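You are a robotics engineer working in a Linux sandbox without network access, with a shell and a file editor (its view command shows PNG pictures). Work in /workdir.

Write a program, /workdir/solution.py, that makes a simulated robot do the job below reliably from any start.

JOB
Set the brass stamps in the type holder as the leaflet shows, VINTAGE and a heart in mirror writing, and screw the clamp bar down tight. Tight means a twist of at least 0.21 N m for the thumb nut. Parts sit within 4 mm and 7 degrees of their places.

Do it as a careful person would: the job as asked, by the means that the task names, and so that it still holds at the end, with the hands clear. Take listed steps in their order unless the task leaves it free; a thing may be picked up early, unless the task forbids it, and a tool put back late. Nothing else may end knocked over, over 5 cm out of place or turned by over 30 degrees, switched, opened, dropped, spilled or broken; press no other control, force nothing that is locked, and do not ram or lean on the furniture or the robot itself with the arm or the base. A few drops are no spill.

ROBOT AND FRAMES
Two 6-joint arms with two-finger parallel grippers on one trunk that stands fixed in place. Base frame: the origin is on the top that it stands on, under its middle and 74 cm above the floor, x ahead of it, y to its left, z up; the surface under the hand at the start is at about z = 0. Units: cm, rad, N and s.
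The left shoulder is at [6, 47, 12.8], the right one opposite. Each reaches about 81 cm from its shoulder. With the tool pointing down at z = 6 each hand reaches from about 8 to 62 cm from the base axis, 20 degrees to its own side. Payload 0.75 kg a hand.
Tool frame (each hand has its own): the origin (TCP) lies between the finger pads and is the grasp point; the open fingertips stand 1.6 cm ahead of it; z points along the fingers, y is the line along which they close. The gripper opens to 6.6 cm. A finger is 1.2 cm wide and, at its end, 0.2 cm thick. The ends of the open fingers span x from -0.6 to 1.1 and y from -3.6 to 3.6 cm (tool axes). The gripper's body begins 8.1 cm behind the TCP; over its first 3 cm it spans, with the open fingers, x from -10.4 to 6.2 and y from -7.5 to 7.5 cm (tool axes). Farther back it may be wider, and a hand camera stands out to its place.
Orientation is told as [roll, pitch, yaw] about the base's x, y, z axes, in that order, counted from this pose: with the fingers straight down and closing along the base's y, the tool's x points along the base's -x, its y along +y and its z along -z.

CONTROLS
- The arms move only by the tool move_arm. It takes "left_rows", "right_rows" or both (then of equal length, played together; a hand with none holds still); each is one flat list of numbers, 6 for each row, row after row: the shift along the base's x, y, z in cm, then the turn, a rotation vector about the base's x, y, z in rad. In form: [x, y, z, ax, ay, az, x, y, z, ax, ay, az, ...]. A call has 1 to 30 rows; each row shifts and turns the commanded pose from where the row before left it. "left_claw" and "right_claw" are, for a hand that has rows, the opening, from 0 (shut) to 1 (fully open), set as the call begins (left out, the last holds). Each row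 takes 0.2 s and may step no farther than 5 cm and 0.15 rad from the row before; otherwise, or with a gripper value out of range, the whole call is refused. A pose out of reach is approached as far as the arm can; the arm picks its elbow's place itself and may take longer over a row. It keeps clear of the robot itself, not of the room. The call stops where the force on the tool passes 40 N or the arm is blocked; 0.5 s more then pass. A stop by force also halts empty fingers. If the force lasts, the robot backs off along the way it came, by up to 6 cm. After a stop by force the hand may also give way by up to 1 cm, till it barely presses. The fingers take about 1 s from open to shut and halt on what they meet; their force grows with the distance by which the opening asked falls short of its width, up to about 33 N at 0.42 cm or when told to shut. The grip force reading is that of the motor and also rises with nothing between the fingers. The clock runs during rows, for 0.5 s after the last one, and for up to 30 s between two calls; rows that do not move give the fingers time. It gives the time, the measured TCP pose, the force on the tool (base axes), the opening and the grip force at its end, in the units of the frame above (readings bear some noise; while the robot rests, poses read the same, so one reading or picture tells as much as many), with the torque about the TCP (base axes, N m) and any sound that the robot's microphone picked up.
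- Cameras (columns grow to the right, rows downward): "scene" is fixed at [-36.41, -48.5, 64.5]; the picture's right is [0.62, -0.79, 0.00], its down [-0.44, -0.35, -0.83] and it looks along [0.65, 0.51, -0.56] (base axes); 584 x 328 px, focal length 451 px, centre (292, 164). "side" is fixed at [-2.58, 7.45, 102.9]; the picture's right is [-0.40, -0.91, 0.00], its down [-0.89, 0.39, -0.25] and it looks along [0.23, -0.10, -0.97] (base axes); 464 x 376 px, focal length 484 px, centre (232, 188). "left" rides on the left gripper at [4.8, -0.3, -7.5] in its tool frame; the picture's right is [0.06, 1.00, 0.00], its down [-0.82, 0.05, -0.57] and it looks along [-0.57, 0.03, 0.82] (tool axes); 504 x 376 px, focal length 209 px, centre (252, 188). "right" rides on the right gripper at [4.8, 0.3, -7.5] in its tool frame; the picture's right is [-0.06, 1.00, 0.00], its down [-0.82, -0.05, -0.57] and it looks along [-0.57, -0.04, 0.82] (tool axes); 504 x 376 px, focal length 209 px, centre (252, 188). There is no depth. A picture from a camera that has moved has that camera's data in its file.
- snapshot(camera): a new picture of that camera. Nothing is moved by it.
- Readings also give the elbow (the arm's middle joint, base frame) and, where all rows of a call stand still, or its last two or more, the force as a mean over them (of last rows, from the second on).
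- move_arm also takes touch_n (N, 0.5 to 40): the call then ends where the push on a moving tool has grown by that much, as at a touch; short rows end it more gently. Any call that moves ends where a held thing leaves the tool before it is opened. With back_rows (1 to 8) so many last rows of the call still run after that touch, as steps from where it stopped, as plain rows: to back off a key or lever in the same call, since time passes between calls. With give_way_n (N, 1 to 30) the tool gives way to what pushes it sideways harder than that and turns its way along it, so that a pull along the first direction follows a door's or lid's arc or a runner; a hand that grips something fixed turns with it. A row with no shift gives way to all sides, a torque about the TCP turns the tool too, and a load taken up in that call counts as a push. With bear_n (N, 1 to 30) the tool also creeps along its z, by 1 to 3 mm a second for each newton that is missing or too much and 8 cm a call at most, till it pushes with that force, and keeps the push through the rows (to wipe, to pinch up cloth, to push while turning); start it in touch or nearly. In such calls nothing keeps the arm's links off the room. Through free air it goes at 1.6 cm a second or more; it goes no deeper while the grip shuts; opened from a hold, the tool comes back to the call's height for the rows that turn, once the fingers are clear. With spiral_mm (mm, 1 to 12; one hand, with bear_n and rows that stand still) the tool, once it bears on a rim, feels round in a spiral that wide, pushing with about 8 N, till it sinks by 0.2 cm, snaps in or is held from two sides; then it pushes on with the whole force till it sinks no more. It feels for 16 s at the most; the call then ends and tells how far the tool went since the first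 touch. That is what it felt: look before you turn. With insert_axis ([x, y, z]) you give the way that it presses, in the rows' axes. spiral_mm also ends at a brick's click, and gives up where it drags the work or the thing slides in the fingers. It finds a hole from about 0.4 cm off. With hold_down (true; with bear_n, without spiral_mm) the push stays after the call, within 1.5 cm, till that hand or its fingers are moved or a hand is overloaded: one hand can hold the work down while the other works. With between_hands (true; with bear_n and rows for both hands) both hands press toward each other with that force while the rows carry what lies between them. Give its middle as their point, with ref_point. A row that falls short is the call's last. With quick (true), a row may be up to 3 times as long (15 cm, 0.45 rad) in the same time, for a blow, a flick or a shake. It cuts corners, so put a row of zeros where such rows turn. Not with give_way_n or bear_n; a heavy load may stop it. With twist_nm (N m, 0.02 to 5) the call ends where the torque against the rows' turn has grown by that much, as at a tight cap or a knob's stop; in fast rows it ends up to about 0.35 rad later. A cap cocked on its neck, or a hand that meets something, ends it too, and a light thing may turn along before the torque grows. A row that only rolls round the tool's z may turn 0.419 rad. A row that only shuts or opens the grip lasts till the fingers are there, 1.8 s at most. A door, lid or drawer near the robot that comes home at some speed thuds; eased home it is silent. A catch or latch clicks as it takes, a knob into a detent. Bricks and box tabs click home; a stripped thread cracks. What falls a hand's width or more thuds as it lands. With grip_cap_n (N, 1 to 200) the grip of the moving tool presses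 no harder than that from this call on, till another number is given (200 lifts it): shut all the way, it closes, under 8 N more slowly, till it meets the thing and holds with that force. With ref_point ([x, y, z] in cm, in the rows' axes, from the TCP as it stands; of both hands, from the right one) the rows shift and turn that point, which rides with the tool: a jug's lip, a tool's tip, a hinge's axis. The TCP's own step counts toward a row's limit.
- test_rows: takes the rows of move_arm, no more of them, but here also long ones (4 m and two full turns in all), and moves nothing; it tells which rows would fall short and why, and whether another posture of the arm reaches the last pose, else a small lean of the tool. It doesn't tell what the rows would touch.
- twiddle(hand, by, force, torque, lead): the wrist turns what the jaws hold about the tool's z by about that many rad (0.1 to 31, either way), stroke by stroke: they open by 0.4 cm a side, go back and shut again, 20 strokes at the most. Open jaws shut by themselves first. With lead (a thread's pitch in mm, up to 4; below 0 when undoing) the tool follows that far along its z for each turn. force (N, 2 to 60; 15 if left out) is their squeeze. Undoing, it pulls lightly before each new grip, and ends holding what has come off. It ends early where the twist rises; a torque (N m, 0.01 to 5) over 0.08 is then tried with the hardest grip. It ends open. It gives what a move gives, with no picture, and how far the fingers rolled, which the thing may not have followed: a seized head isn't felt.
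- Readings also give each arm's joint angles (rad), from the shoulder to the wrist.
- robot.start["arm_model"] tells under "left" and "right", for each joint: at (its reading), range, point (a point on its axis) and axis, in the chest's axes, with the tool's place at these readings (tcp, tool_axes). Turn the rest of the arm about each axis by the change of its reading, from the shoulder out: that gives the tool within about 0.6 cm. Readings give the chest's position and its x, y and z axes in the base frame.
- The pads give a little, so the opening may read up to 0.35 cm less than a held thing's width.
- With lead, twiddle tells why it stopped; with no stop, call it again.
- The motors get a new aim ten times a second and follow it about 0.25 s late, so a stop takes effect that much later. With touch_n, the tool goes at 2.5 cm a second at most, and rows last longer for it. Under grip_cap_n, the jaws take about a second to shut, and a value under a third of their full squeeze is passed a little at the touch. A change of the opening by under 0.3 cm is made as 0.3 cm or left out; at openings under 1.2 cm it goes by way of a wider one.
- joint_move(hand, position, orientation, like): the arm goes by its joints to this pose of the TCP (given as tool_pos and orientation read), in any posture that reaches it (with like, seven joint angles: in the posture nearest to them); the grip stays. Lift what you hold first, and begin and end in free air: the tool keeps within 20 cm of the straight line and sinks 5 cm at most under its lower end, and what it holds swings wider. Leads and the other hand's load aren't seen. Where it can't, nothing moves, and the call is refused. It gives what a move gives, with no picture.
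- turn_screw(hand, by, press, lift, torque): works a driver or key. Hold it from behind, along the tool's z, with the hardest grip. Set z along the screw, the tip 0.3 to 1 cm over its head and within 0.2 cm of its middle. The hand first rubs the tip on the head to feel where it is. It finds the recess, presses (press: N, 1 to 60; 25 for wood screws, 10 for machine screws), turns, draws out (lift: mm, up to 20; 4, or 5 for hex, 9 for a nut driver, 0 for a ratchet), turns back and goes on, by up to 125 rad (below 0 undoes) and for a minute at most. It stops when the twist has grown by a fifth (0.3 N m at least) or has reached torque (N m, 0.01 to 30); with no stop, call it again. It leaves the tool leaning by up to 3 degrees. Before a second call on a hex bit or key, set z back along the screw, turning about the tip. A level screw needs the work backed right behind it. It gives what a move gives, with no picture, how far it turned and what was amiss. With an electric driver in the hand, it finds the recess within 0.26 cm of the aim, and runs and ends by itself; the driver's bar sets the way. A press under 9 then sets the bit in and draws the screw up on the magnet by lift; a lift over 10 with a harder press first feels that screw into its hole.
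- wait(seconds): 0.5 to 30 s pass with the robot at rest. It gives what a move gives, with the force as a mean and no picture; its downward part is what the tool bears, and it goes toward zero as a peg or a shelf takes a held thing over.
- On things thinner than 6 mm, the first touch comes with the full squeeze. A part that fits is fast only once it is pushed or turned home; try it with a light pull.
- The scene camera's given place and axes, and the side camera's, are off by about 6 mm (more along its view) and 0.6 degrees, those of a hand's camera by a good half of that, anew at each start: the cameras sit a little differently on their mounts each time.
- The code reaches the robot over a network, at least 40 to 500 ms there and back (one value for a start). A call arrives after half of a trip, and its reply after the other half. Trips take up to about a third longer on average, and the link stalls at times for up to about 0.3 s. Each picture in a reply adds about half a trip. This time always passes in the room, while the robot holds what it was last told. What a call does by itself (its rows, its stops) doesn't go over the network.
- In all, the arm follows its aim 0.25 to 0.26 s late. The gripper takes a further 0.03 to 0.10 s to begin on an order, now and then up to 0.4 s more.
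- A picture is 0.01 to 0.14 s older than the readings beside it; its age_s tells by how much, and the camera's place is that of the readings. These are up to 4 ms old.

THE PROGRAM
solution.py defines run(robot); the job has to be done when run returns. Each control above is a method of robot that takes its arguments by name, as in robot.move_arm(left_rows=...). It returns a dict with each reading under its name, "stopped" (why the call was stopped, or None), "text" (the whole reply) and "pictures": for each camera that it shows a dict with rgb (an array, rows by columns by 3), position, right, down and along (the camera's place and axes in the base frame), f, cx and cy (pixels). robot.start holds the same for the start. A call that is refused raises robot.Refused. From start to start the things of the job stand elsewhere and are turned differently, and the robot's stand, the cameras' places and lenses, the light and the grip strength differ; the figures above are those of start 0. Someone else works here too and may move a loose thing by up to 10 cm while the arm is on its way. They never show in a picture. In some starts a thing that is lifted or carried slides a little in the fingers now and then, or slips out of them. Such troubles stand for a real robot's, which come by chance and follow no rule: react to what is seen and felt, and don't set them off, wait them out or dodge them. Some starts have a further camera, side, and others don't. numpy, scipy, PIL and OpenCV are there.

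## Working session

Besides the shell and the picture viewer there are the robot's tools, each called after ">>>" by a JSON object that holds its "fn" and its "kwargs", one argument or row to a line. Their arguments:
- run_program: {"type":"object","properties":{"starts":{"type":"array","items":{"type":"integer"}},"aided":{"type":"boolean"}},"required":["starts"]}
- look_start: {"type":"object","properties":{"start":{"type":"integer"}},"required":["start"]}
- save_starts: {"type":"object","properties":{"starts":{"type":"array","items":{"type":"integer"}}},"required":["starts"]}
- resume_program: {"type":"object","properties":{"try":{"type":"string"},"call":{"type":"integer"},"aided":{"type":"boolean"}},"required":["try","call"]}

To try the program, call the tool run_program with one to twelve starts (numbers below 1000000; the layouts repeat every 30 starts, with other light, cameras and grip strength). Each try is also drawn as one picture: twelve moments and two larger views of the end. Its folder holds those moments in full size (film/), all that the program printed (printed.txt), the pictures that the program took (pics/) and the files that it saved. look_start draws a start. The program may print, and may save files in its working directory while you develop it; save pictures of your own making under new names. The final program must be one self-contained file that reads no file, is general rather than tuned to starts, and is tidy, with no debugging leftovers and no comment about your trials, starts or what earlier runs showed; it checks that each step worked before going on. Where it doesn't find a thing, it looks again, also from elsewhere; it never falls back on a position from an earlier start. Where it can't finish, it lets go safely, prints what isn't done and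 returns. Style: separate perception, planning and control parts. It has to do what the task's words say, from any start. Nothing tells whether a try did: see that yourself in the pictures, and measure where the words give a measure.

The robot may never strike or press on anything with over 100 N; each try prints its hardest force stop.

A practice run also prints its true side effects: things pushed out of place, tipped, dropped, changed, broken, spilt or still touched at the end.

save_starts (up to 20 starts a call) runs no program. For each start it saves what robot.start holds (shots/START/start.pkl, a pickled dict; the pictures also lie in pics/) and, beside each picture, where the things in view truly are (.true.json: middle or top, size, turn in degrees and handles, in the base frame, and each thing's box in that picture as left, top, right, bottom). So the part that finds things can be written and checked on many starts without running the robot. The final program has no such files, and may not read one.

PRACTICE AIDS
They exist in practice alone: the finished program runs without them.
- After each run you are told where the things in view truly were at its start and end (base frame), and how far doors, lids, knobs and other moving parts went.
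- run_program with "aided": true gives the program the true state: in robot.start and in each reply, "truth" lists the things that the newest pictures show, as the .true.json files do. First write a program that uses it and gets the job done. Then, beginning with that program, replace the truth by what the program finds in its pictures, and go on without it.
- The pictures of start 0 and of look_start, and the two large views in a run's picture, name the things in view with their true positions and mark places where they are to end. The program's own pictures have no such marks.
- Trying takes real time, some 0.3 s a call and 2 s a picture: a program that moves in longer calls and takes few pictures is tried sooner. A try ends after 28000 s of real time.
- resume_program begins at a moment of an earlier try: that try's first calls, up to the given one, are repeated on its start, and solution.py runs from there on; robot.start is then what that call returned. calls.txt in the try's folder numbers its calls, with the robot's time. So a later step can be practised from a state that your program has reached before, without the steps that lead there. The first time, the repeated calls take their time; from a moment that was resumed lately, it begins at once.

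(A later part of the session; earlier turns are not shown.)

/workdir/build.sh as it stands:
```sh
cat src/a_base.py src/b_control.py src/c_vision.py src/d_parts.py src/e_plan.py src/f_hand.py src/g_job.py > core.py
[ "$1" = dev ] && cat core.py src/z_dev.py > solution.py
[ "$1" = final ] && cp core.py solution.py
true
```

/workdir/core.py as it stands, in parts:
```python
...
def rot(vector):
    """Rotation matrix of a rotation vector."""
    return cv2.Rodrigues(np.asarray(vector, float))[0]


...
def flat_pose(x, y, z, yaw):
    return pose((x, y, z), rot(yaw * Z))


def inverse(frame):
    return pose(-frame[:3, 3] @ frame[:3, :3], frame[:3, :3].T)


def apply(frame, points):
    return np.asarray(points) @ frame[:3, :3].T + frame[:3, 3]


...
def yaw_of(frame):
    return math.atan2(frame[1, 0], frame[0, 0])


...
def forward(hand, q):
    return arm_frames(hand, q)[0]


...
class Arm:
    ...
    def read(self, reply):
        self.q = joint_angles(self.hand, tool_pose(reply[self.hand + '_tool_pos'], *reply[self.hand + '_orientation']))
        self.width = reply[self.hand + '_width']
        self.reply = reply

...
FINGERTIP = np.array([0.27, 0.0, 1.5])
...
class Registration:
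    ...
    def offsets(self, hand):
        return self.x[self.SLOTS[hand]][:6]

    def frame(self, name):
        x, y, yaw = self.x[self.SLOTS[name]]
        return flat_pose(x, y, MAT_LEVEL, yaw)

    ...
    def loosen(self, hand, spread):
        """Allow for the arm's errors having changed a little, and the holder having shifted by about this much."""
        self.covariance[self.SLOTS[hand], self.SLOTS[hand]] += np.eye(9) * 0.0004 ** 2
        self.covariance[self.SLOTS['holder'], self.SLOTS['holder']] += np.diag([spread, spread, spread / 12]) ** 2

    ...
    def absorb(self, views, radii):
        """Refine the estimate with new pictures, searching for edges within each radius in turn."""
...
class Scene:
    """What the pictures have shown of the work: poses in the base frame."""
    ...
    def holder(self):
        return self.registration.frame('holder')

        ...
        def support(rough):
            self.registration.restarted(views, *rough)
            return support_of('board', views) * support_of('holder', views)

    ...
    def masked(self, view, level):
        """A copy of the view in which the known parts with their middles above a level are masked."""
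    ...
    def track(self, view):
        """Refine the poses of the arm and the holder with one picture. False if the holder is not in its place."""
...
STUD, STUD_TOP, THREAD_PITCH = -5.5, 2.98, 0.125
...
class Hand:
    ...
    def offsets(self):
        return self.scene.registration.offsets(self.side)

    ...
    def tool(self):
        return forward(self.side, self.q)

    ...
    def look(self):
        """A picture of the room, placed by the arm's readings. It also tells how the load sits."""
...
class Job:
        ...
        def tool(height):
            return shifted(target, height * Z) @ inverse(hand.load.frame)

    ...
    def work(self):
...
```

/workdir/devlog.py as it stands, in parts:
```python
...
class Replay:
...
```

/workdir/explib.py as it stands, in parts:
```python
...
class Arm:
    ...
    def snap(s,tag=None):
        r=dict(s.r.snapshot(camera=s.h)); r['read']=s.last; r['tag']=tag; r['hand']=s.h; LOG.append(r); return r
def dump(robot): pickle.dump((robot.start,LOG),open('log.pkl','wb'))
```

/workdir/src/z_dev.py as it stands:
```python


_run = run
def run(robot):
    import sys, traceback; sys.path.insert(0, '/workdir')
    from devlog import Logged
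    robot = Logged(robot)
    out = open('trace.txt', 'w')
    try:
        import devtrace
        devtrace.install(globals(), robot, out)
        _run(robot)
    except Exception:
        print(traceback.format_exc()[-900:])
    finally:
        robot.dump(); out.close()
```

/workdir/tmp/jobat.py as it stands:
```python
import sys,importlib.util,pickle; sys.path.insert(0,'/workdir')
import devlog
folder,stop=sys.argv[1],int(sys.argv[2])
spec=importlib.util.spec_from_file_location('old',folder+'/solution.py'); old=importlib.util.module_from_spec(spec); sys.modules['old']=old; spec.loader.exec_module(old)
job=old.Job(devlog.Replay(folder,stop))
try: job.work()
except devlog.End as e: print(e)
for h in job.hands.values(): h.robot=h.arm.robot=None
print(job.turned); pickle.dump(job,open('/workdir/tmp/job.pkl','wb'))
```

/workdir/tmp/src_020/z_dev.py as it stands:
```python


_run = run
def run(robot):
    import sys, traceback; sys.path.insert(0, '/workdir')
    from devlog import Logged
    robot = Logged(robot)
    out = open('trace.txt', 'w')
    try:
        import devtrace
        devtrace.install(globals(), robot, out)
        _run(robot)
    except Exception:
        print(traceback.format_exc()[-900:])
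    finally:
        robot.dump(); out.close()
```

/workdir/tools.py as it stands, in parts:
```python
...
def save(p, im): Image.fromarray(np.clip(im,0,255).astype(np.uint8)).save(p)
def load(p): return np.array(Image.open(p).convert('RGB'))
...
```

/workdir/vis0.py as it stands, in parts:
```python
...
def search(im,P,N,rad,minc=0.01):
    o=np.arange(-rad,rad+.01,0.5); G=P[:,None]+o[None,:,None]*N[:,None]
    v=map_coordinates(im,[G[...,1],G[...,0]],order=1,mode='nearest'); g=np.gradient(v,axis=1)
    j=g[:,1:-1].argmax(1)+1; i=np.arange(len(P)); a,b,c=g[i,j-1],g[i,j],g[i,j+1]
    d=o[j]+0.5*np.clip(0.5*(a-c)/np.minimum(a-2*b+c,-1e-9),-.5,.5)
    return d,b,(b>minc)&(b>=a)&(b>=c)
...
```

View /workdir/runs/033_start419/film.png

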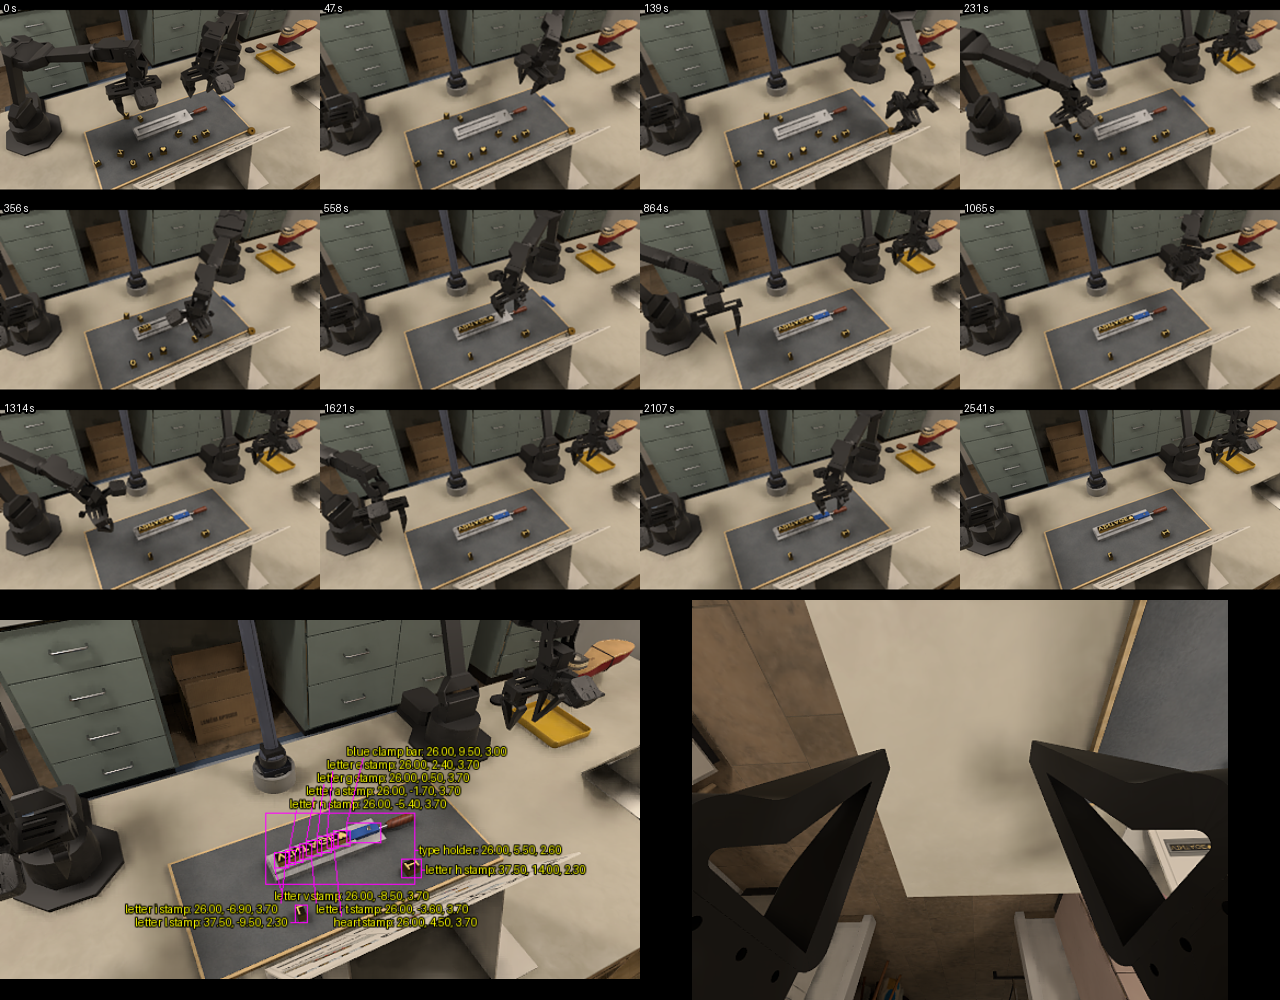

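```bash
cd /workdir && sed -n 400,436p runs/033_start419/calls.txt | awk '{printf "%s:%s%s  ", $1,$2, ($4=="snapshot"?"S":"")}'; echo; cat tmp/resume_tail.py
```

```text
400:648.4  401:650.0  402:650.1S  403:655.8  404:655.9S  405:657.6  406:657.7S  407:659.2  408:660.4  409:661.7  410:662.9  411:664.3  412:666.0  413:671.8  414:671.9S  415:673.5  416:674.8  417:674.9S  418:676.2  419:683.0  420:686.6  421:687.8  422:689.2  423:689.4S  424:696.1  425:697.9  426:698.1S  427:702.0  428:702.1S  429:704.8  430:704.9S  431:708.8  432:709.0S  433:710.3  434:717.2  435:717.3S  436:719.2  


def run(robot):
    import sys, traceback, importlib.util; sys.path.insert(0, '/workdir')
    import devlog, devtrace, pickle
    robot = devlog.Logged(robot); out = open('trace.txt', 'w')
    class U(pickle.Unpickler):
        def find_class(s, m, n): return globals()[n] if m == 'old' else super().find_class(m, n)
    job = U(open('/workdir/tmp/job.pkl', 'rb')).load()
    for h in job.hands.values(): h.robot = h.arm.robot = robot
    devtrace.install(globals(), robot, out)
    try:
        job.hand.withdraw(); job.tighten(); print(job.tight)
    except Exception:
        print(traceback.format_exc()[-900:])
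    finally:
        robot.dump(); out.close()
```

```bash
cd /workdir && cat > solution.py <<'E'
def run(robot):
    import pickle
    s = robot.start
    print({k: s[k] for k in s if k.startswith('left_') and k[5:] in ('tool_pos', 'orientation', 'width', 'grasp_force', 'wrist_force')})
    r = robot.snapshot(camera='left')
    pickle.dump((s, r), open('snap.pkl', 'wb'))
    r2 = robot.snapshot(camera='scene')
    for t in {t['name']: t for t in (r.get('truth') or []) + (r2.get('truth') or [])}.values():
        if 'nut' in t['name'] or 'bar' in t['name']:
            print(t['name'], t['centre'], t['yaw'], t['tilt'])
E
```

```text
(no output)
```

>>> {"fn": "resume_program", "kwargs": {
  "try": "033_start419",
  "call": 416,
  "aided": true
}}

```text
start 419: the program ran to its end; ended at 675 s after 2 calls; force stops 0; side effects: type nut is still touched; picture: runs/035_start419/film.png
truly, at the start (base frame, cm): type holder middle [26.0, 5.5, 2.6], turned -90.0 degrees; letter v stamp middle [33.0, 4.5, 2.3], turned 14.0 degrees; letter i stamp middle [32.2, -27.4, 2.3], turned 10.0 degrees; letter n stamp middle [31.8, -18.8, 2.3], turned 145.0 degrees; letter t stamp middle [37.9, 9.0, 2.3], turned 83.0 degrees; letter a stamp middle [15.5, -10.8, 2.3], turned -113.0 degrees; letter g stamp middle [37.7, -16.2, 2.3], turned -1.0 degrees; letter e stamp middle [19.5, -6.2, 2.3], turned 101.0 degrees; heart stamp middle [37.4, -4.3, 2.3], turned 72.0 degrees; blue clamp bar middle [26.1, 33.6, 1.4], turned 13.0 degrees; thumb nut middle [43.7, 31.8, 1.4], turned -114.0 degrees; letter h stamp middle [37.5, 14.0, 2.3], turned -90.0 degrees; letter l stamp middle [37.5, -9.5, 2.3], turned -94.0 degrees; type board middle [29.0, 2.0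, 0.6], turned -90.0 degrees; leaflet middle [53.5, 2.0, 13.3], turned -90.0 degrees
truly, at the end (base frame, cm): type holder middle [26.0, 5.5, 2.6], turned -90.0 degrees; letter v stamp middle [26.0, -8.5, 3.7], turned -90.0 degrees; letter i stamp middle [26.0, -6.9, 3.7], turned -90.0 degrees; letter n stamp middle [26.0, -5.4, 3.7], turned 90.0 degrees; letter t stamp middle [26.0, -3.6, 3.7], turned -90.0 degrees; letter a stamp middle [26.0, -1.7, 3.7], turned -90.0 degrees; letter g stamp middle [26.0, 0.5, 3.7], turned -90.0 degrees; letter e stamp middle [26.0, 2.4, 3.7], turned -90.0 degrees; heart stamp middle [26.0, 4.5, 3.7], turned -90.0 degrees; blue clamp bar middle [26.0, 9.5, 3.0], turned -90.0 degrees; thumb nut middle [26.0, 10.7, 5.1], turned -22.0 degrees; type board middle [29.0, 2.0, 0.6], turned -90.0 degrees; letter h stamp middle [37.5, 14.0, 2.3], turned -90.0 degrees; letter l stamp middle [37.5, -9.5, 2.3], turned -94.0 degrees; leaflet middle [53.5, 2.0, 13.3], turned -90.0 degrees
{'left_tool_pos': [26.01, 10.38, 6.15], 'left_orientation': [-0.047, -0.023, 1.656], 'left_wrist_force': [-0.6, -0.6, 0.7], 'left_width': 2.89, 'left_grasp_force': 32.7}
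blue clamp bar [26.0, 9.5, 3.0] -90.0 0
thumb nut [26.0, 10.7, 5.1] -22.0 1
```

>>> {"fn": "resume_program", "kwargs": {
  "try": "033_start419",
  "call": 420,
  "aided": true
}}

```text
start 419: the program ran to its end; ended at 687 s after 2 calls; force stops 0; side effects: type nut is still touched; picture: runs/036_start419/film.png
truly, at the start (base frame, cm): type holder middle [26.0, 5.5, 2.6], turned -90.0 degrees; letter v stamp middle [33.0, 4.5, 2.3], turned 14.0 degrees; letter i stamp middle [32.2, -27.4, 2.3], turned 10.0 degrees; letter n stamp middle [31.8, -18.8, 2.3], turned 145.0 degrees; letter t stamp middle [37.9, 9.0, 2.3], turned 83.0 degrees; letter a stamp middle [15.5, -10.8, 2.3], turned -113.0 degrees; letter g stamp middle [37.7, -16.2, 2.3], turned -1.0 degrees; letter e stamp middle [19.5, -6.2, 2.3], turned 101.0 degrees; heart stamp middle [37.4, -4.3, 2.3], turned 72.0 degrees; blue clamp bar middle [26.1, 33.6, 1.4], turned 13.0 degrees; thumb nut middle [43.7, 31.8, 1.4], turned -114.0 degrees; letter h stamp middle [37.5, 14.0, 2.3], turned -90.0 degrees; letter l stamp middle [37.5, -9.5, 2.3], turned -94.0 degrees; type board middle [29.0, 2.0, 0.6], turned -90.0 degrees; leaflet middle [53.5, 2.0, 13.3], turned -90.0 degrees
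truly, at the end (base frame, cm): type holder middle [26.0, 5.5, 2.6], turned -90.0 degrees; letter v stamp middle [26.0, -8.5, 3.7], turned -90.0 degrees; letter i stamp middle [26.0, -6.9, 3.7], turned -90.0 degrees; letter n stamp middle [26.0, -5.4, 3.7], turned 90.0 degrees; letter t stamp middle [26.0, -3.6, 3.7], turned -90.0 degrees; letter a stamp middle [26.0, -1.7, 3.7], turned -90.0 degrees; letter g stamp middle [26.0, 0.5, 3.7], turned -90.0 degrees; letter e stamp middle [26.0, 2.4, 3.7], turned -90.0 degrees; heart stamp middle [26.0, 4.5, 3.7], turned -90.0 degrees; blue clamp bar middle [26.0, 9.5, 3.0], turned -90.0 degrees; thumb nut middle [26.0, 10.6, 4.8], turned 28.0 degrees; type board middle [29.0, 2.0, 0.6], turned -90.0 degrees; letter h stamp middle [37.5, 14.0, 2.3], turned -90.0 degrees; letter l stamp middle [37.5, -9.5, 2.3], turned -94.0 degrees; leaflet middle [53.5, 2.0, 13.3], turned -90.0 degrees
{'left_tool_pos': [26.03, 10.31, 5.79], 'left_orientation': [-0.033, 0.03, 2.531], 'left_wrist_force': [-2.1, 3.0, 5.1], 'left_width': 2.89, 'left_grasp_force': 32.7}
blue clamp bar [26.0, 9.5, 3.0] -90.0 0
thumb nut [26.0, 10.6, 4.8] 28.0 2
```

>>> {"fn": "resume_program", "kwargs": {
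  "try": "033_start419",
  "call": 410,
  "aided": true
}}

```text
start 419: the program ran to its end; ended at 663 s after 2 calls; force stops 0; side effects: none; picture: runs/037_start419/film.png
truly, at the start (base frame, cm): type holder middle [26.0, 5.5, 2.6], turned -90.0 degrees; letter v stamp middle [33.0, 4.5, 2.3], turned 14.0 degrees; letter i stamp middle [32.2, -27.4, 2.3], turned 10.0 degrees; letter n stamp middle [31.8, -18.8, 2.3], turned 145.0 degrees; letter t stamp middle [37.9, 9.0, 2.3], turned 83.0 degrees; letter a stamp middle [15.5, -10.8, 2.3], turned -113.0 degrees; letter g stamp middle [37.7, -16.2, 2.3], turned -1.0 degrees; letter e stamp middle [19.5, -6.2, 2.3], turned 101.0 degrees; heart stamp middle [37.4, -4.3, 2.3], turned 72.0 degrees; blue clamp bar middle [26.1, 33.6, 1.4], turned 13.0 degrees; thumb nut middle [43.7, 31.8, 1.4], turned -114.0 degrees; letter h stamp middle [37.5, 14.0, 2.3], turned -90.0 degrees; letter l stamp middle [37.5, -9.5, 2.3], turned -94.0 degrees; type board middle [29.0, 2.0, 0.6], turned -90.0 degrees; leaflet middle [53.5, 2.0, 13.3], turned -90.0 degrees
truly, at the end (base frame, cm): type holder middle [26.0, 5.5, 2.6], turned -90.0 degrees; letter v stamp middle [26.0, -8.5, 3.7], turned -90.0 degrees; letter i stamp middle [26.0, -6.9, 3.7], turned -90.0 degrees; letter n stamp middle [26.0, -5.4, 3.7], turned 90.0 degrees; letter t stamp middle [26.0, -3.6, 3.7], turned -90.0 degrees; letter a stamp middle [26.0, -1.7, 3.7], turned -90.0 degrees; letter g stamp middle [26.0, 0.5, 3.7], turned -90.0 degrees; letter e stamp middle [26.0, 2.4, 3.7], turned -90.0 degrees; heart stamp middle [26.0, 4.5, 3.7], turned -90.0 degrees; blue clamp bar middle [26.0, 9.5, 3.0], turned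 -90.0 degrees; thumb nut middle [36.4, 0.3, 1.7], turned 179.0 degrees; type board middle [29.0, 2.0, 0.6], turned -90.0 degrees; letter l stamp middle [37.5, -9.5, 2.3], turned -94.0 degrees; letter h stamp middle [37.5, 14.0, 2.3], turned -90.0 degrees; leaflet middle [53.5, 2.0, 13.3], turned -90.0 degrees
{'left_tool_pos': [36.24, -0.13, 2.69], 'left_orientation': [0.047, -0.004, -1.094], 'left_wrist_force': [2.2, -4.8, 0.3], 'left_width': 4.79, 'left_grasp_force': 0.1}
blue clamp bar [26.0, 9.5, 3.0] -90.0 0
thumb nut [36.4, 0.3, 1.7] 179.0 0
```

```bash
cd /workdir && sh build.sh dev && ./py - <<'E'
import pickle
from PIL import Image
W=Image.new('RGB',(504*3,376))
for k,d in enumerate(['037','035','036']):
    s,r=pickle.load(open(f'runs/{d}_start419/snap.pkl','rb'))
    W.paste(Image.fromarray(r['pictures']['left']['rgb']),(504*k,0))
W.save('tmp/nut419.png')
E
```

```text
(no output)
```

View /workdir/tmp/nut419.png

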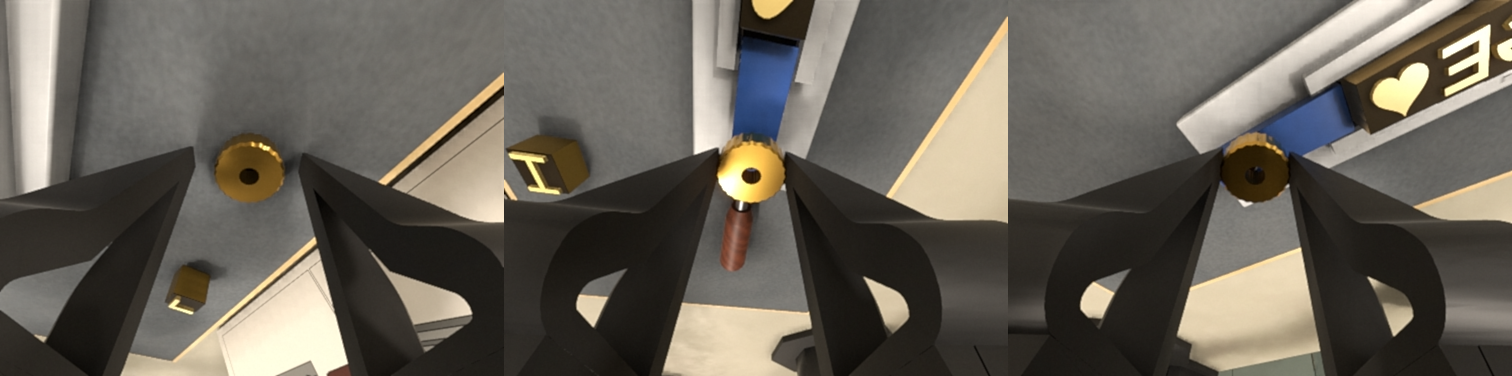

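```bash
cd /workdir && cat > tmp/h4.py <<'E'
import glob,re,pickle,sys,os,numpy as np; sys.path.insert(0,'/workdir')
from core import *
np.set_printoptions(precision=2,suppress=True,linewidth=200,sign=' ',floatmode='fixed')
R=[]
for f in sorted(glob.glob(sys.argv[1]+'/trace.txt')):
    t=open(f).read(); d=os.path.dirname(f)
    if not os.path.exists(d+'/log.pkl'): continue
    for blk in t.split('PICK ')[1:]:
        h=blk.split('\n')[0]
        if not(h.startswith('nut') and 'seat' in h): continue
        m=re.findall(r'(\d+) +lined \[([^\]]*)\]',blk); st=re.search(r'stroke.*F \[([^\]]*)\]',blk); g=re.findall(r'gently (\S+) (\S+)',blk)
        if not(m and st): continue
        m=m[-1]; start,log,_=pickle.load(open(d+'/log.pkl','rb')); n=int(m[0])
        k=max(i for i in range(n) if log[i][0]=='snapshot'); T={x['name']:x for x in log[k][2].get('truth') or []}
        if 'thumb nut' not in T or 'type holder' not in T: continue
        mv=lambda i:[l[2] for l in log[:i] if l[0]=='move_arm'][-1]; side=h.split()[1]
        H=flat_pose(*T['type holder']['centre'],np.radians(T['type holder']['yaw']))
        p=np.array(T['thumb nut']['centre'])+np.array(mv(n)[side+'_tool_pos'])-mv(k)[side+'_tool_pos']
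        e=apply(inverse(H),p)-[-5.5,0,0]; e[2]=p[2]-5.1; e-=np.array(m[1].split(),float)
        a=(mv(n)[side+'_orientation'][2]+np.pi-yaw_of(H)+np.pi)%(2*np.pi)-np.pi
        turns=[float(a_) for a_,b in g if float(b)>.1]
        R.append((round(np.degrees(a)),d[5:8]+d[14:],rot(-a*Z)@e,float(st.group(1).split(',')[2]),turns[0] if turns else 0))
for r in sorted(R,key=lambda r:r[0]): print(*r)
E=np.array([r[2] for r in R]); print(len(E),E.mean(0),E.std(0))
E
./py tmp/h4.py 'runs/0[23]*'
```

```text
-171 021187 [-0.09 -0.05  0.07] 3.8 30.5
-72 031323 [ 0.11  0.02  0.12] -1.0 35.7
-71 029263 [ 0.05 -0.07  0.05] -0.2 30.0
-71 030293 [ 0.03 -0.01  0.16] 0.2 35.4
-71 030323 [ 0.03 -0.04  0.13] -3.7 30.3
-62 021188 [ 0.05 -0.03  0.09] -0.3 35.4
-62 022218 [ 0.11 -0.03  0.10] -2.3 30.0
-42 029267 [ 0.23 -0.19  0.14] -0.3 30.1
-41 020117 [ 0.15 -0.06  0.04] -1.4 31.7
-41 024237 [ 0.15 -0.06  0.06] -0.9 30.1
-22 021185 [-0.09  0.01  0.02] -2.2 30.2
-22 022215 [ 0.10  0.01  0.00] 0.0 30.0
-22 030275 [ 0.02  0.05 -0.06] -0.6 30.0
-12 029247 [-0.07  0.02  0.05] 0.3 30.0
-11 031277 [ 0.49 -0.46  0.00] -0.5 31.2
-10 021186 [ 0.08  0.01 -0.09] -2.1 29.8
-10 029246 [ 0.13 -0.09  0.16] -1.7 30.1
-10 030268 [-0.03 -0.02  0.01] -3.2 29.8
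-9 020148 [ 0.02 -0.03 -0.04] 1.4 30.1
-6 029250 [-0.00  0.01 -0.04] -0.6 30.0
-3 021180 [ 0.04  0.04 -0.05] -0.8 30.0
-3 021195 [-0.04 -0.01 -0.12] -2.4 29.9
-3 031270 [-0.04 -0.00 -0.14] -0.8 30.0
-2 020151 [ 0.05  0.01 -0.01] -2.7 30.0
-2 022225 [ 0.08  0.01 -0.02] -2.8 30.2
-2 029241 [-0.10 -0.02 -0.02] -9.5 29.9
-2 031271 [ 0.02 -0.02 -0.08] -1.9 30.0
-1 020146 [ 0.05 -0.01 -0.04] -3.2 30.2
1 021182 [ 0.10  0.04  0.01] 2.7 29.9
1 029242 [ 0.06  0.06 -0.11] 0.0 30.2
4 020144 [ 0.04  0.02 -0.01] 1.5 29.8
4 021193 [ 0.00  0.02 -0.03] 5.1 29.9
4 022223 [-0.01 -0.02  0.04] -1.7 30.0
5 020142 [ 0.31  0.03  0.18] -0.7 30.4
5 030269 [ 0.04 -0.02  0.05] -2.1 33.7
6 021184 [ 0.08  0.02  0.03] -1.8 29.9
6 022214 [ 0.03 -0.07  0.00] -2.8 29.9
6 022229 [ 0.06  0.00 -0.03] 1.9 30.0
6 029259 [ 0.03 -0.04 -0.10] -2.6 29.8
6 02934 [ 0.07 -0.04 -0.03] 0.2 30.7
6 030274 [ 0.06 -0.04  0.05] -3.5 30.2
7 021192 [ 0.09 -0.02 -0.02] 3.0 29.8
7 029222 [ 0.02  0.01 -0.03] 6.2 30.3
7 029260 [ 0.08 -0.06 -0.01] -0.5 30.3
8 022191 [ 0.07 -0.01  0.12] 0.0 30.0
8 022221 [ 0.01 -0.00 -0.03] -4.7 29.9
8 022222 [-0.04  0.03  0.01] -1.2 30.0
9 020136 [-0.00 -0.03  0.09] -4.3 30.1
11 029243 [ 0.07  0.01 -0.06] -0.7 30.2
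19 020145 [ 0.01  0.04  0.03] 0.6 30.0
153 024233 [ 0.08  0.04  0.06] 5.3 30.4
168 022219 [ 0.02  0.01 -0.00] -1.7 30.1
169 021189 [-0.01 -0.04  0.01] 0.5 30.0
53 [ 0.05 -0.02  0.01] [ 0.09  0.07  0.07]
```

>>> {"fn": "run_program", "kwargs": {
  "starts": [419],
  "aided": true
}}

```text
start 419: the program ran to its end; ended at 899 s after 534 calls; force stops 0; side effects: none; picture: runs/038_start419/film.png
truly, at the start (base frame, cm): type holder middle [26.0, 5.5, 2.6], turned -90.0 degrees; letter v stamp middle [33.0, 4.5, 2.3], turned 14.0 degrees; letter i stamp middle [32.2, -27.4, 2.3], turned 10.0 degrees; letter n stamp middle [31.8, -18.8, 2.3], turned 145.0 degrees; letter t stamp middle [37.9, 9.0, 2.3], turned 83.0 degrees; letter a stamp middle [15.5, -10.8, 2.3], turned -113.0 degrees; letter g stamp middle [37.7, -16.2, 2.3], turned -1.0 degrees; letter e stamp middle [19.5, -6.2, 2.3], turned 101.0 degrees; heart stamp middle [37.4, -4.3, 2.3], turned 72.0 degrees; blue clamp bar middle [26.1, 33.6, 1.4], turned 13.0 degrees; thumb nut middle [43.7, 31.8, 1.4], turned -114.0 degrees; letter h stamp middle [37.5, 14.0, 2.3], turned -90.0 degrees; letter l stamp middle [37.5, -9.5, 2.3], turned -94.0 degrees; type board middle [29.0, 2.0, 0.6], turned -90.0 degrees; leaflet middle [53.5, 2.0, 13.3], turned -90.0 degrees
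truly, at the end (base frame, cm): type holder middle [26.0, 5.6, 2.6], turned -90.0 degrees; letter v stamp middle [26.0, -8.4, 3.7], turned -90.0 degrees; letter i stamp middle [25.9, -6.8, 3.7], turned -90.0 degrees; letter n stamp middle [25.9, -5.3, 3.7], turned 90.0 degrees; letter t stamp middle [26.0, -3.5, 3.7], turned -90.0 degrees; letter a stamp middle [25.9, -1.6, 3.7], turned -90.0 degrees; letter g stamp middle [26.0, 0.7, 3.7], turned -90.0 degrees; letter e stamp middle [25.9, 2.6, 3.7], turned -90.0 degrees; heart stamp middle [26.0, 4.6, 3.7], turned -90.0 degrees; blue clamp bar middle [25.9, 9.7, 3.0], turned -90.0 degrees; thumb nut middle [26.0, 11.1, 4.1], turned 20.0 degrees; letter h stamp middle [37.5, 14.0, 2.3], turned -90.0 degrees; letter l stamp middle [37.5, -9.5, 2.3], turned -94.0 degrees
[259] Setback: heart is not where it was
[534] Done: the line is set and the clamp is tight.
```

```bash
cd /workdir && ./py tmp/h4.py 'runs/038*' | head -1; for d in 038_start419 031_start277 020_start142 029_start267; do echo == $d; grep -A9 "PICK nut.*seat" runs/$d/trace.txt | grep -v "confirm" | cut -c1-150; grep "check nut" runs/$d/trace.txt | tail -1|cut -c1-120; done; ls runs/031_start277
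```

```text
5 038419 [ 0.04  0.07  0.10] -1.3 30.1
== 038_start419
 392 PICK nut left [35.91  4.13  1.72] yaw -57 tilt 0 lean 0 open 4.8 cost 0.2 -> seat
 400    held [-0.07 -0.    1.24] want [0.  0.  1.3] w 2.89 f 33.5
 402       in hand True fit [-0.02  0.03  1.73] sup 0.75  
 405       in hand True fit [-0.03  0.04  0.46] sup 0.72  
 407    lined [-0.02 -0.   -0.04]
 410    stroke 5.4 Tz 0.08 w 2.81 [-5.41  0.1   4.69] F [-1.2, 4.0, -1.3]
 410    release [-5.47  0.01  3.41] yaw -123 tilt 0 F [-1.2, 4.0, -1.3]
 413    check nut [-5.47 -0.02  3.47] yaw -6 tilt 0 | true [-5.5  0. ] z 3.48 yaw 69 tilt 0
== 031_start277
 346 PICK nut right [29.13 -0.98  1.72] yaw 64 tilt 0 lean 0 open 4.8 cost 0.2 -> seat
 358    held [ 0.12 -0.    1.26] want [0.  0.  1.3] w 2.82 f 24.1
 360       in hand True fit [ -0.03  -0.02 -17.15] sup 0.60 SLID [ -0.03  -0.02 -17.15] wide 0.65
 360       track True {'board': (14, 17), 'holder': (43, 43)} [ 0.01  0.14 -0.  ]
 363       in hand True fit [-0.01 -0.02 -1.99] sup 0.56 SLID [-0.19  0.12 20.14] wide 0.76
 368    lined [-0.02 -0.02 -0.06]
 371    stroke 5.4 Tz 0.06 w 2.82 [-5.28  0.18  4.72] F [-1.4, -4.3, -0.5]
 371    release [-5.42  0.06  3.37] yaw -139 tilt 0 F [-1.4, -4.3, -0.5]
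 374    check nut [-5.5   0.01  3.47] yaw -7 tilt 0 | true [-5.5   0.07] z 3.48 yaw -93 tilt 0
== 020_start142
 402 PICK nut left [41.37 24.84  1.72] yaw -27 tilt 0 lean 0 open 4.8 cost 0.2 -> seat
 412    held [0.05 0.   1.28] want [0.  0.  1.3] w 2.89 f 30.1
 414       in hand True fit [-0.12  0.26  1.77] sup 0.79 SLID [-0.12  0.26  1.77] 
 417       in hand True fit [0.01 0.02 1.96] sup 0.74  
 419    lined [-0.02  0.03 -0.06]
 422    stroke 5.4 Tz 0.09 w 2.83 [-5.55  0.13  4.9 ] F [-2.0, 3.8, -0.7]
 422    release [-5.63  0.01  3.36] yaw -124 tilt 0 F [-2.0, 3.8, -0.7]
 425       track True {'board': (31, 31), 'holder': (68, 79)} [-0.02  0.21  0.  ]
 425    check nut [-5.46  0.01  3.47] yaw -1 tilt 0 | true [-5.5  0. ] z 3.48 yaw -166 tilt 0
== 029_start267
 461 PICK nut right [28.    0.13  1.72] yaw 71 tilt 0 lean 0 open 4.8 cost 0.2 -> seat
 470    held [-0.03 -0.    1.31] want [0.  0.  1.3] w 2.93 f 22.2
 472       in hand True fit [-0.03  0.16  7.25] sup 0.69 SLID [-0.03  0.16  7.25] wide 0.70
 475       in hand True fit [ 0.    0.01 -0.55] sup 0.76  
 480    lined [-0.03  0.01 -0.04]
 481 !!!! Setback: the right arm was stopped: stopped in row 3 (right hand): the held thing left the tool; the commanded pose is now the measured one
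 493 inspected [ 16.56 -20.72   4.7 ] sought ['nut'] unknown []
--
 567 PICK nut right [28.07 -0.02  1.72] yaw 64 tilt 0 lean 0 open 4.8 cost 0.2 -> seat
 575    held [-0.02 -0.    1.34] want [0.  0.  1.3] w 2.84 f 21.8
 577       in hand True fit [-0.06  0.12  7.  ] sup 0.73 SLID [-0.06  0.12  7.  ] 
 580       in hand True fit [-0.02  0.06 -1.74] sup 0.88  
 582    lined [-0.04  0.    0.01]
 585    stroke 5.5 Tz 0.09 w 2.84 [-5.31  0.07  4.83] F [-2.9, -3.4, -0.3]
 585    release [-5.56  0.05  3.37] yaw -176 tilt 0 F [-2.9, -3.4, -0.3]
 588    check nut [-5.5   0.04  3.47] yaw -6 tilt 0 | true [-5.5   0.01] z 3.48 yaw -11 tilt 0
calls.txt
film.png
log.pkl
printed.txt
solution.py
trace.txt
```

```bash
cd /workdir && ./py tmp/jobat.py runs/038_start419 404 && cat > tmp/h5.py <<'E'
import sys,pickle,copy; sys.path.insert(0,'/workdir')
import numpy as np
np.set_printoptions(precision=2,suppress=True,linewidth=200)
import core; sys.modules['old']=core
from core import *
for d in ('035','036'):
  for bias in (-0.3,0,0.3):
    job=pickle.load(open('tmp/job.pkl','rb')); sc=job.scene; h=job.hand
    sc.registration.x[21:23]+=bias*sc.holder[:2,0]
    s,r=pickle.load(open(f'runs/{d}_start419/snap.pkl','rb'))
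    class R: snapshot=staticmethod(lambda camera:r)
    h.robot=R; h.arm.read(s); out=[]
    for k in range(3):
        out.append((inverse(sc.holder)@h.tool@h.load.frame)[:3,3]-[STUD,0,0])
        v=h.look(); sc.track(v)
    print(d,bias,*out,'in hand',h.load.frame[:3,3],v.support)
E
./py tmp/h5.py
```

```text
Setback: heart is not where it was
end
0.0
035 -0.3 [ 0.46 -0.03  3.99] [ 0.52 -0.03  3.98] [ 0.54 -0.03  3.97] in hand [0.01 0.   1.27] {'board': (25, 25), 'holder': (29, 36)}
035 0 [ 0.16 -0.03  3.99] [ 0.22 -0.03  3.98] [ 0.24 -0.02  3.97] in hand [0.01 0.   1.27] {'board': (25, 25), 'holder': (35, 38)}
035 0.3 [-0.14 -0.03  3.99] [-0.08 -0.03  3.98] [-0.06 -0.02  3.97] in hand [0.01 0.   1.27] {'board': (25, 25), 'holder': (28, 34)}
036 -0.3 [ 0.59 -0.05  3.63] [ 0.6  -0.05  3.55] [ 0.6  -0.05  3.51] in hand [-0.07  0.    1.39] {'board': (16, 16), 'holder': (37, 48)}
036 0 [ 0.29 -0.05  3.63] [ 0.3  -0.05  3.55] [ 0.3  -0.05  3.51] in hand [-0.07  0.    1.39] {'board': (16, 16), 'holder': (44, 46)}
036 0.3 [-0.01 -0.05  3.63] [-0.   -0.05  3.55] [ 0.   -0.05  3.51] in hand [-0.07  0.    1.39] {'board': (16, 16), 'holder': (36, 46)}
```

```bash
cd /workdir && cat > tmp/h6.py <<'E'
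"""collect (scene, view) at each track call of a run"""
import sys,importlib.util,pickle,copy; sys.path.insert(0,'/workdir')
import devlog,numpy as np
folder=sys.argv[1]
spec=importlib.util.spec_from_file_location('old',folder+'/solution.py'); old=importlib.util.module_from_spec(spec); sys.modules['old']=old; spec.loader.exec_module(old)
robot=devlog.Replay(folder); job=old.Job(robot); D=[]; tr=old.Scene.track
def track(s,v):
    p=old.apply(old.inverse(s.holder),v.tool[:3,3])
    if abs(p[1])<3 and -8<p[0]<17: D.append((robot.i,copy.deepcopy(s),copy.deepcopy(v)))
    return tr(s,v)
old.Scene.track=track
try: job.work()
except devlog.End as e: print(e)
pickle.dump(D,open('/tmp/tracks_%s.pkl'%folder.split('/')[1],'wb')); print(len(D))
E
./py tmp/h6.py runs/038_start419 && cat > tmp/h7.py <<'E'
import sys,pickle,copy,glob; sys.path.insert(0,'/workdir')
import numpy as np
np.set_printoptions(precision=2,suppress=True,linewidth=200,sign=' ',floatmode='fixed')
import core; sys.modules['old']=core
from core import *
def fit(sc,v,bias,spread,radii):
    reg=copy.deepcopy(sc.registration); reg.x[21:23]+=sc.holder[:2,:2]@bias
    b=sc.masked(v,0.0); reg.loosen(v.hand,spread); reg.absorb([b],radii)
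    tool=forward(v.hand,v.q+reg.offsets(v.hand)); t0=forward(v.hand,v.q+sc.registration.offsets(v.hand))
    return (apply(inverse(reg.frame('holder'))@tool,FINGERTIP)-apply(inverse(sc.holder)@t0,FINGERTIP))[:2],b.support['holder']
for f in sys.argv[1:]:
  for i,sc,v in pickle.load(open(f,'rb')):
    rel=inverse(sc.holder)@v.tool; s='%3d x %5.1f z %3.1f yaw %4.0f'%(i,rel[0,3],rel[2,3],np.degrees(yaw_of(rel)))
    for spread,radii in ((0.08,(8,5,3,2,2)),(0.3,(10,10,7,5,3,2,2))):
        R=[fit(sc,v,np.array([b,0]),spread,radii) for b in (-.3,0,.3)]
        s+=' | %s %s'%(np.array([r[0][0] for r in R]),' '.join('%d'%r[1][0] for r in R))
    print(s)
E
./py tmp/h7.py /tmp/tracks_038_start419.pkl
```

```text
Setback: heart is not where it was
37
122 x  14.4 z 9.1 yaw  180 | [ 0.30 -0.00 -0.30] 62 60 61 | [ 0.30 -0.00 -0.30] 62 60 61
125 x  13.8 z 5.5 yaw -180 | [ 0.30  0.00 -0.30] 52 49 52 | [ 0.30  0.00 -0.30] 52 49 51
130 x  14.3 z 9.2 yaw -180 | [ 0.04  0.00 -0.04] 75 75 74 | [ 0.01  0.00 -0.01] 75 75 75
140 x  12.3 z 9.1 yaw -180 | [ 0.30  0.00 -0.30] 66 68 66 | [ 0.30  0.00 -0.30] 66 68 66
143 x  11.9 z 5.2 yaw  180 | [ 0.30 -0.02 -0.30] 51 52 51 | [ 0.13 -0.03 -0.11] 52 52 51
154 x  12.6 z 9.4 yaw  180 | [ 0.05 -0.01 -0.08] 83 84 84 | [-0.01 -0.02 -0.03] 84 84 84
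163 x  11.0 z 8.8 yaw  180 | [ 0.30  0.00 -0.30] 61 62 62 | [ 0.30  0.00 -0.30] 61 62 62
166 x  10.6 z 5.3 yaw -180 | [ 0.17 -0.01 -0.24] 50 56 50 | [ 0.00 -0.02 -0.15] 56 56 51
172 x  11.2 z 9.0 yaw  180 | [ 0.18 -0.01 -0.12] 73 84 78 | [ 0.01 -0.01 -0.03] 84 84 84
183 x   8.7 z 9.1 yaw    1 | [ 0.24  0.08 -0.18] 96 96 83 | [ 0.18  0.16  0.13] 96 96 96
186 x   8.3 z 5.6 yaw   -0 | [ 0.22  0.07 -0.14] 91 94 85 | [ 0.16  0.12  0.09] 92 94 94
192 x   9.3 z 9.2 yaw   -0 | [ 0.16 -0.00 -0.15] 153 149 150 | [ 0.03 -0.00 -0.03] 149 149 150
203 x   7.1 z 8.9 yaw   -0 | [ 0.12 -0.09 -0.19] 61 80 79 | [-0.10 -0.12 -0.15] 80 80 78
206 x   6.6 z 5.5 yaw    0 | [ 0.16 -0.03 -0.16] 67 68 70 | [-0.03 -0.05 -0.08] 68 68 68
217 x   7.4 z 9.3 yaw    0 | [ 0.13 -0.00 -0.12] 127 132 135 | [ 0.02 -0.00 -0.02] 133 133 132
226 x   4.9 z 8.9 yaw    0 | [ 0.14 -0.01 -0.13] 58 62 61 | [ 0.01 -0.01 -0.03] 62 62 60
229 x   4.2 z 5.4 yaw    0 | [ 0.16  0.00 -0.13] 52 53 55 | [ 0.03  0.01 -0.02] 53 53 54
234 x   4.7 z 9.4 yaw    0 | [ 0.12 -0.01 -0.12] 110 111 112 | [ 0.01 -0.01 -0.03] 112 111 111
243 x   3.1 z 9.0 yaw -180 | [ 0.21 -0.02 -0.21] 68 79 74 | [-0.02 -0.03 -0.05] 80 80 80
246 x   2.5 z 5.2 yaw  180 | [ 0.22  0.01 -0.22] 57 69 61 | [ 0.03  0.02 -0.10] 69 69 64
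257 x   2.7 z 9.8 yaw  180 | [ 0.22  0.00 -0.21] 92 105 99 | [ 0.01 -0.00 -0.02] 105 105 105
328 x   1.3 z 9.0 yaw -180 | [ 0.20  0.00 -0.20] 64 77 71 | [ 0.01 -0.00 -0.04] 77 77 73
331 x   0.9 z 5.3 yaw -180 | [ 0.23  0.01 -0.24] 49 64 60 | [ 0.02  0.01 -0.15] 60 63 61
336 x   1.6 z 9.0 yaw  180 | [ 0.23 -0.03 -0.23] 90 105 101 | [-0.02 -0.04 -0.07] 105 105 104
345 x   7.6 z 8.6 yaw  -16 | [ 0.17  0.04 -0.12] 120 118 116 | [ 0.08  0.06  0.04] 120 119 117
347 x   0.9 z 8.6 yaw -151 | [ 0.22 -0.07 -0.15] 109 121 123 | [-0.07 -0.09 -0.10] 120 120 122
353 x  -6.4 z 8.5 yaw  131 | [ 0.29 -0.06 -0.21] 69 74 76 | [-0.09 -0.14 -0.16] 78 77 75
366 x  -5.8 z 8.0 yaw  180 | [ 0.09  0.02 -0.21] 74 63 72 | [ 0.05 -0.18 -0.19] 74 73 73
370 x  -5.7 z 5.1 yaw  180 | [ 0.12  0.04 -0.25] 70 74 76 | [ 0.06 -0.22 -0.23] 72 76 76
376 x  -5.7 z 8.5 yaw  179 | [ 0.08 -0.01 -0.26] 100 103 103 | [-0.21 -0.23 -0.24] 103 103 103
402 x  -5.6 z 9.9 yaw    6 | [ 0.30  0.02 -0.30] 37 39 36 | [ 0.30  0.02 -0.30] 37 39 36
405 x  -5.4 z 5.2 yaw    6 | [ 0.30 -0.00 -0.30] 29 32 30 | [ 0.30 -0.00 -0.30] 29 32 30
413 x  -5.4 z 9.7 yaw   57 | [ 0.30 -0.01 -0.30] 61 71 60 | [ 0.00 -0.01 -0.02] 71 71 71
416 x  -5.4 z 9.7 yaw    6 | [ 0.30  0.01 -0.30] 43 49 40 | [ 0.02  0.01 -0.00] 49 49 49
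523 x   7.2 z 8.5 yaw  -24 | [ 0.23  0.03 -0.23] 110 109 103 | [ 0.05  0.03  0.02] 109 110 109
525 x   0.8 z 8.6 yaw -159 | [ 0.23 -0.05 -0.24] 111 117 114 | [-0.05 -0.06 -0.08] 118 117 119
531 x  -5.8 z 8.6 yaw  123 | [ 0.12  0.02 -0.30] 60 61 46 | [ 0.04  0.03  0.01] 61 61 61
```

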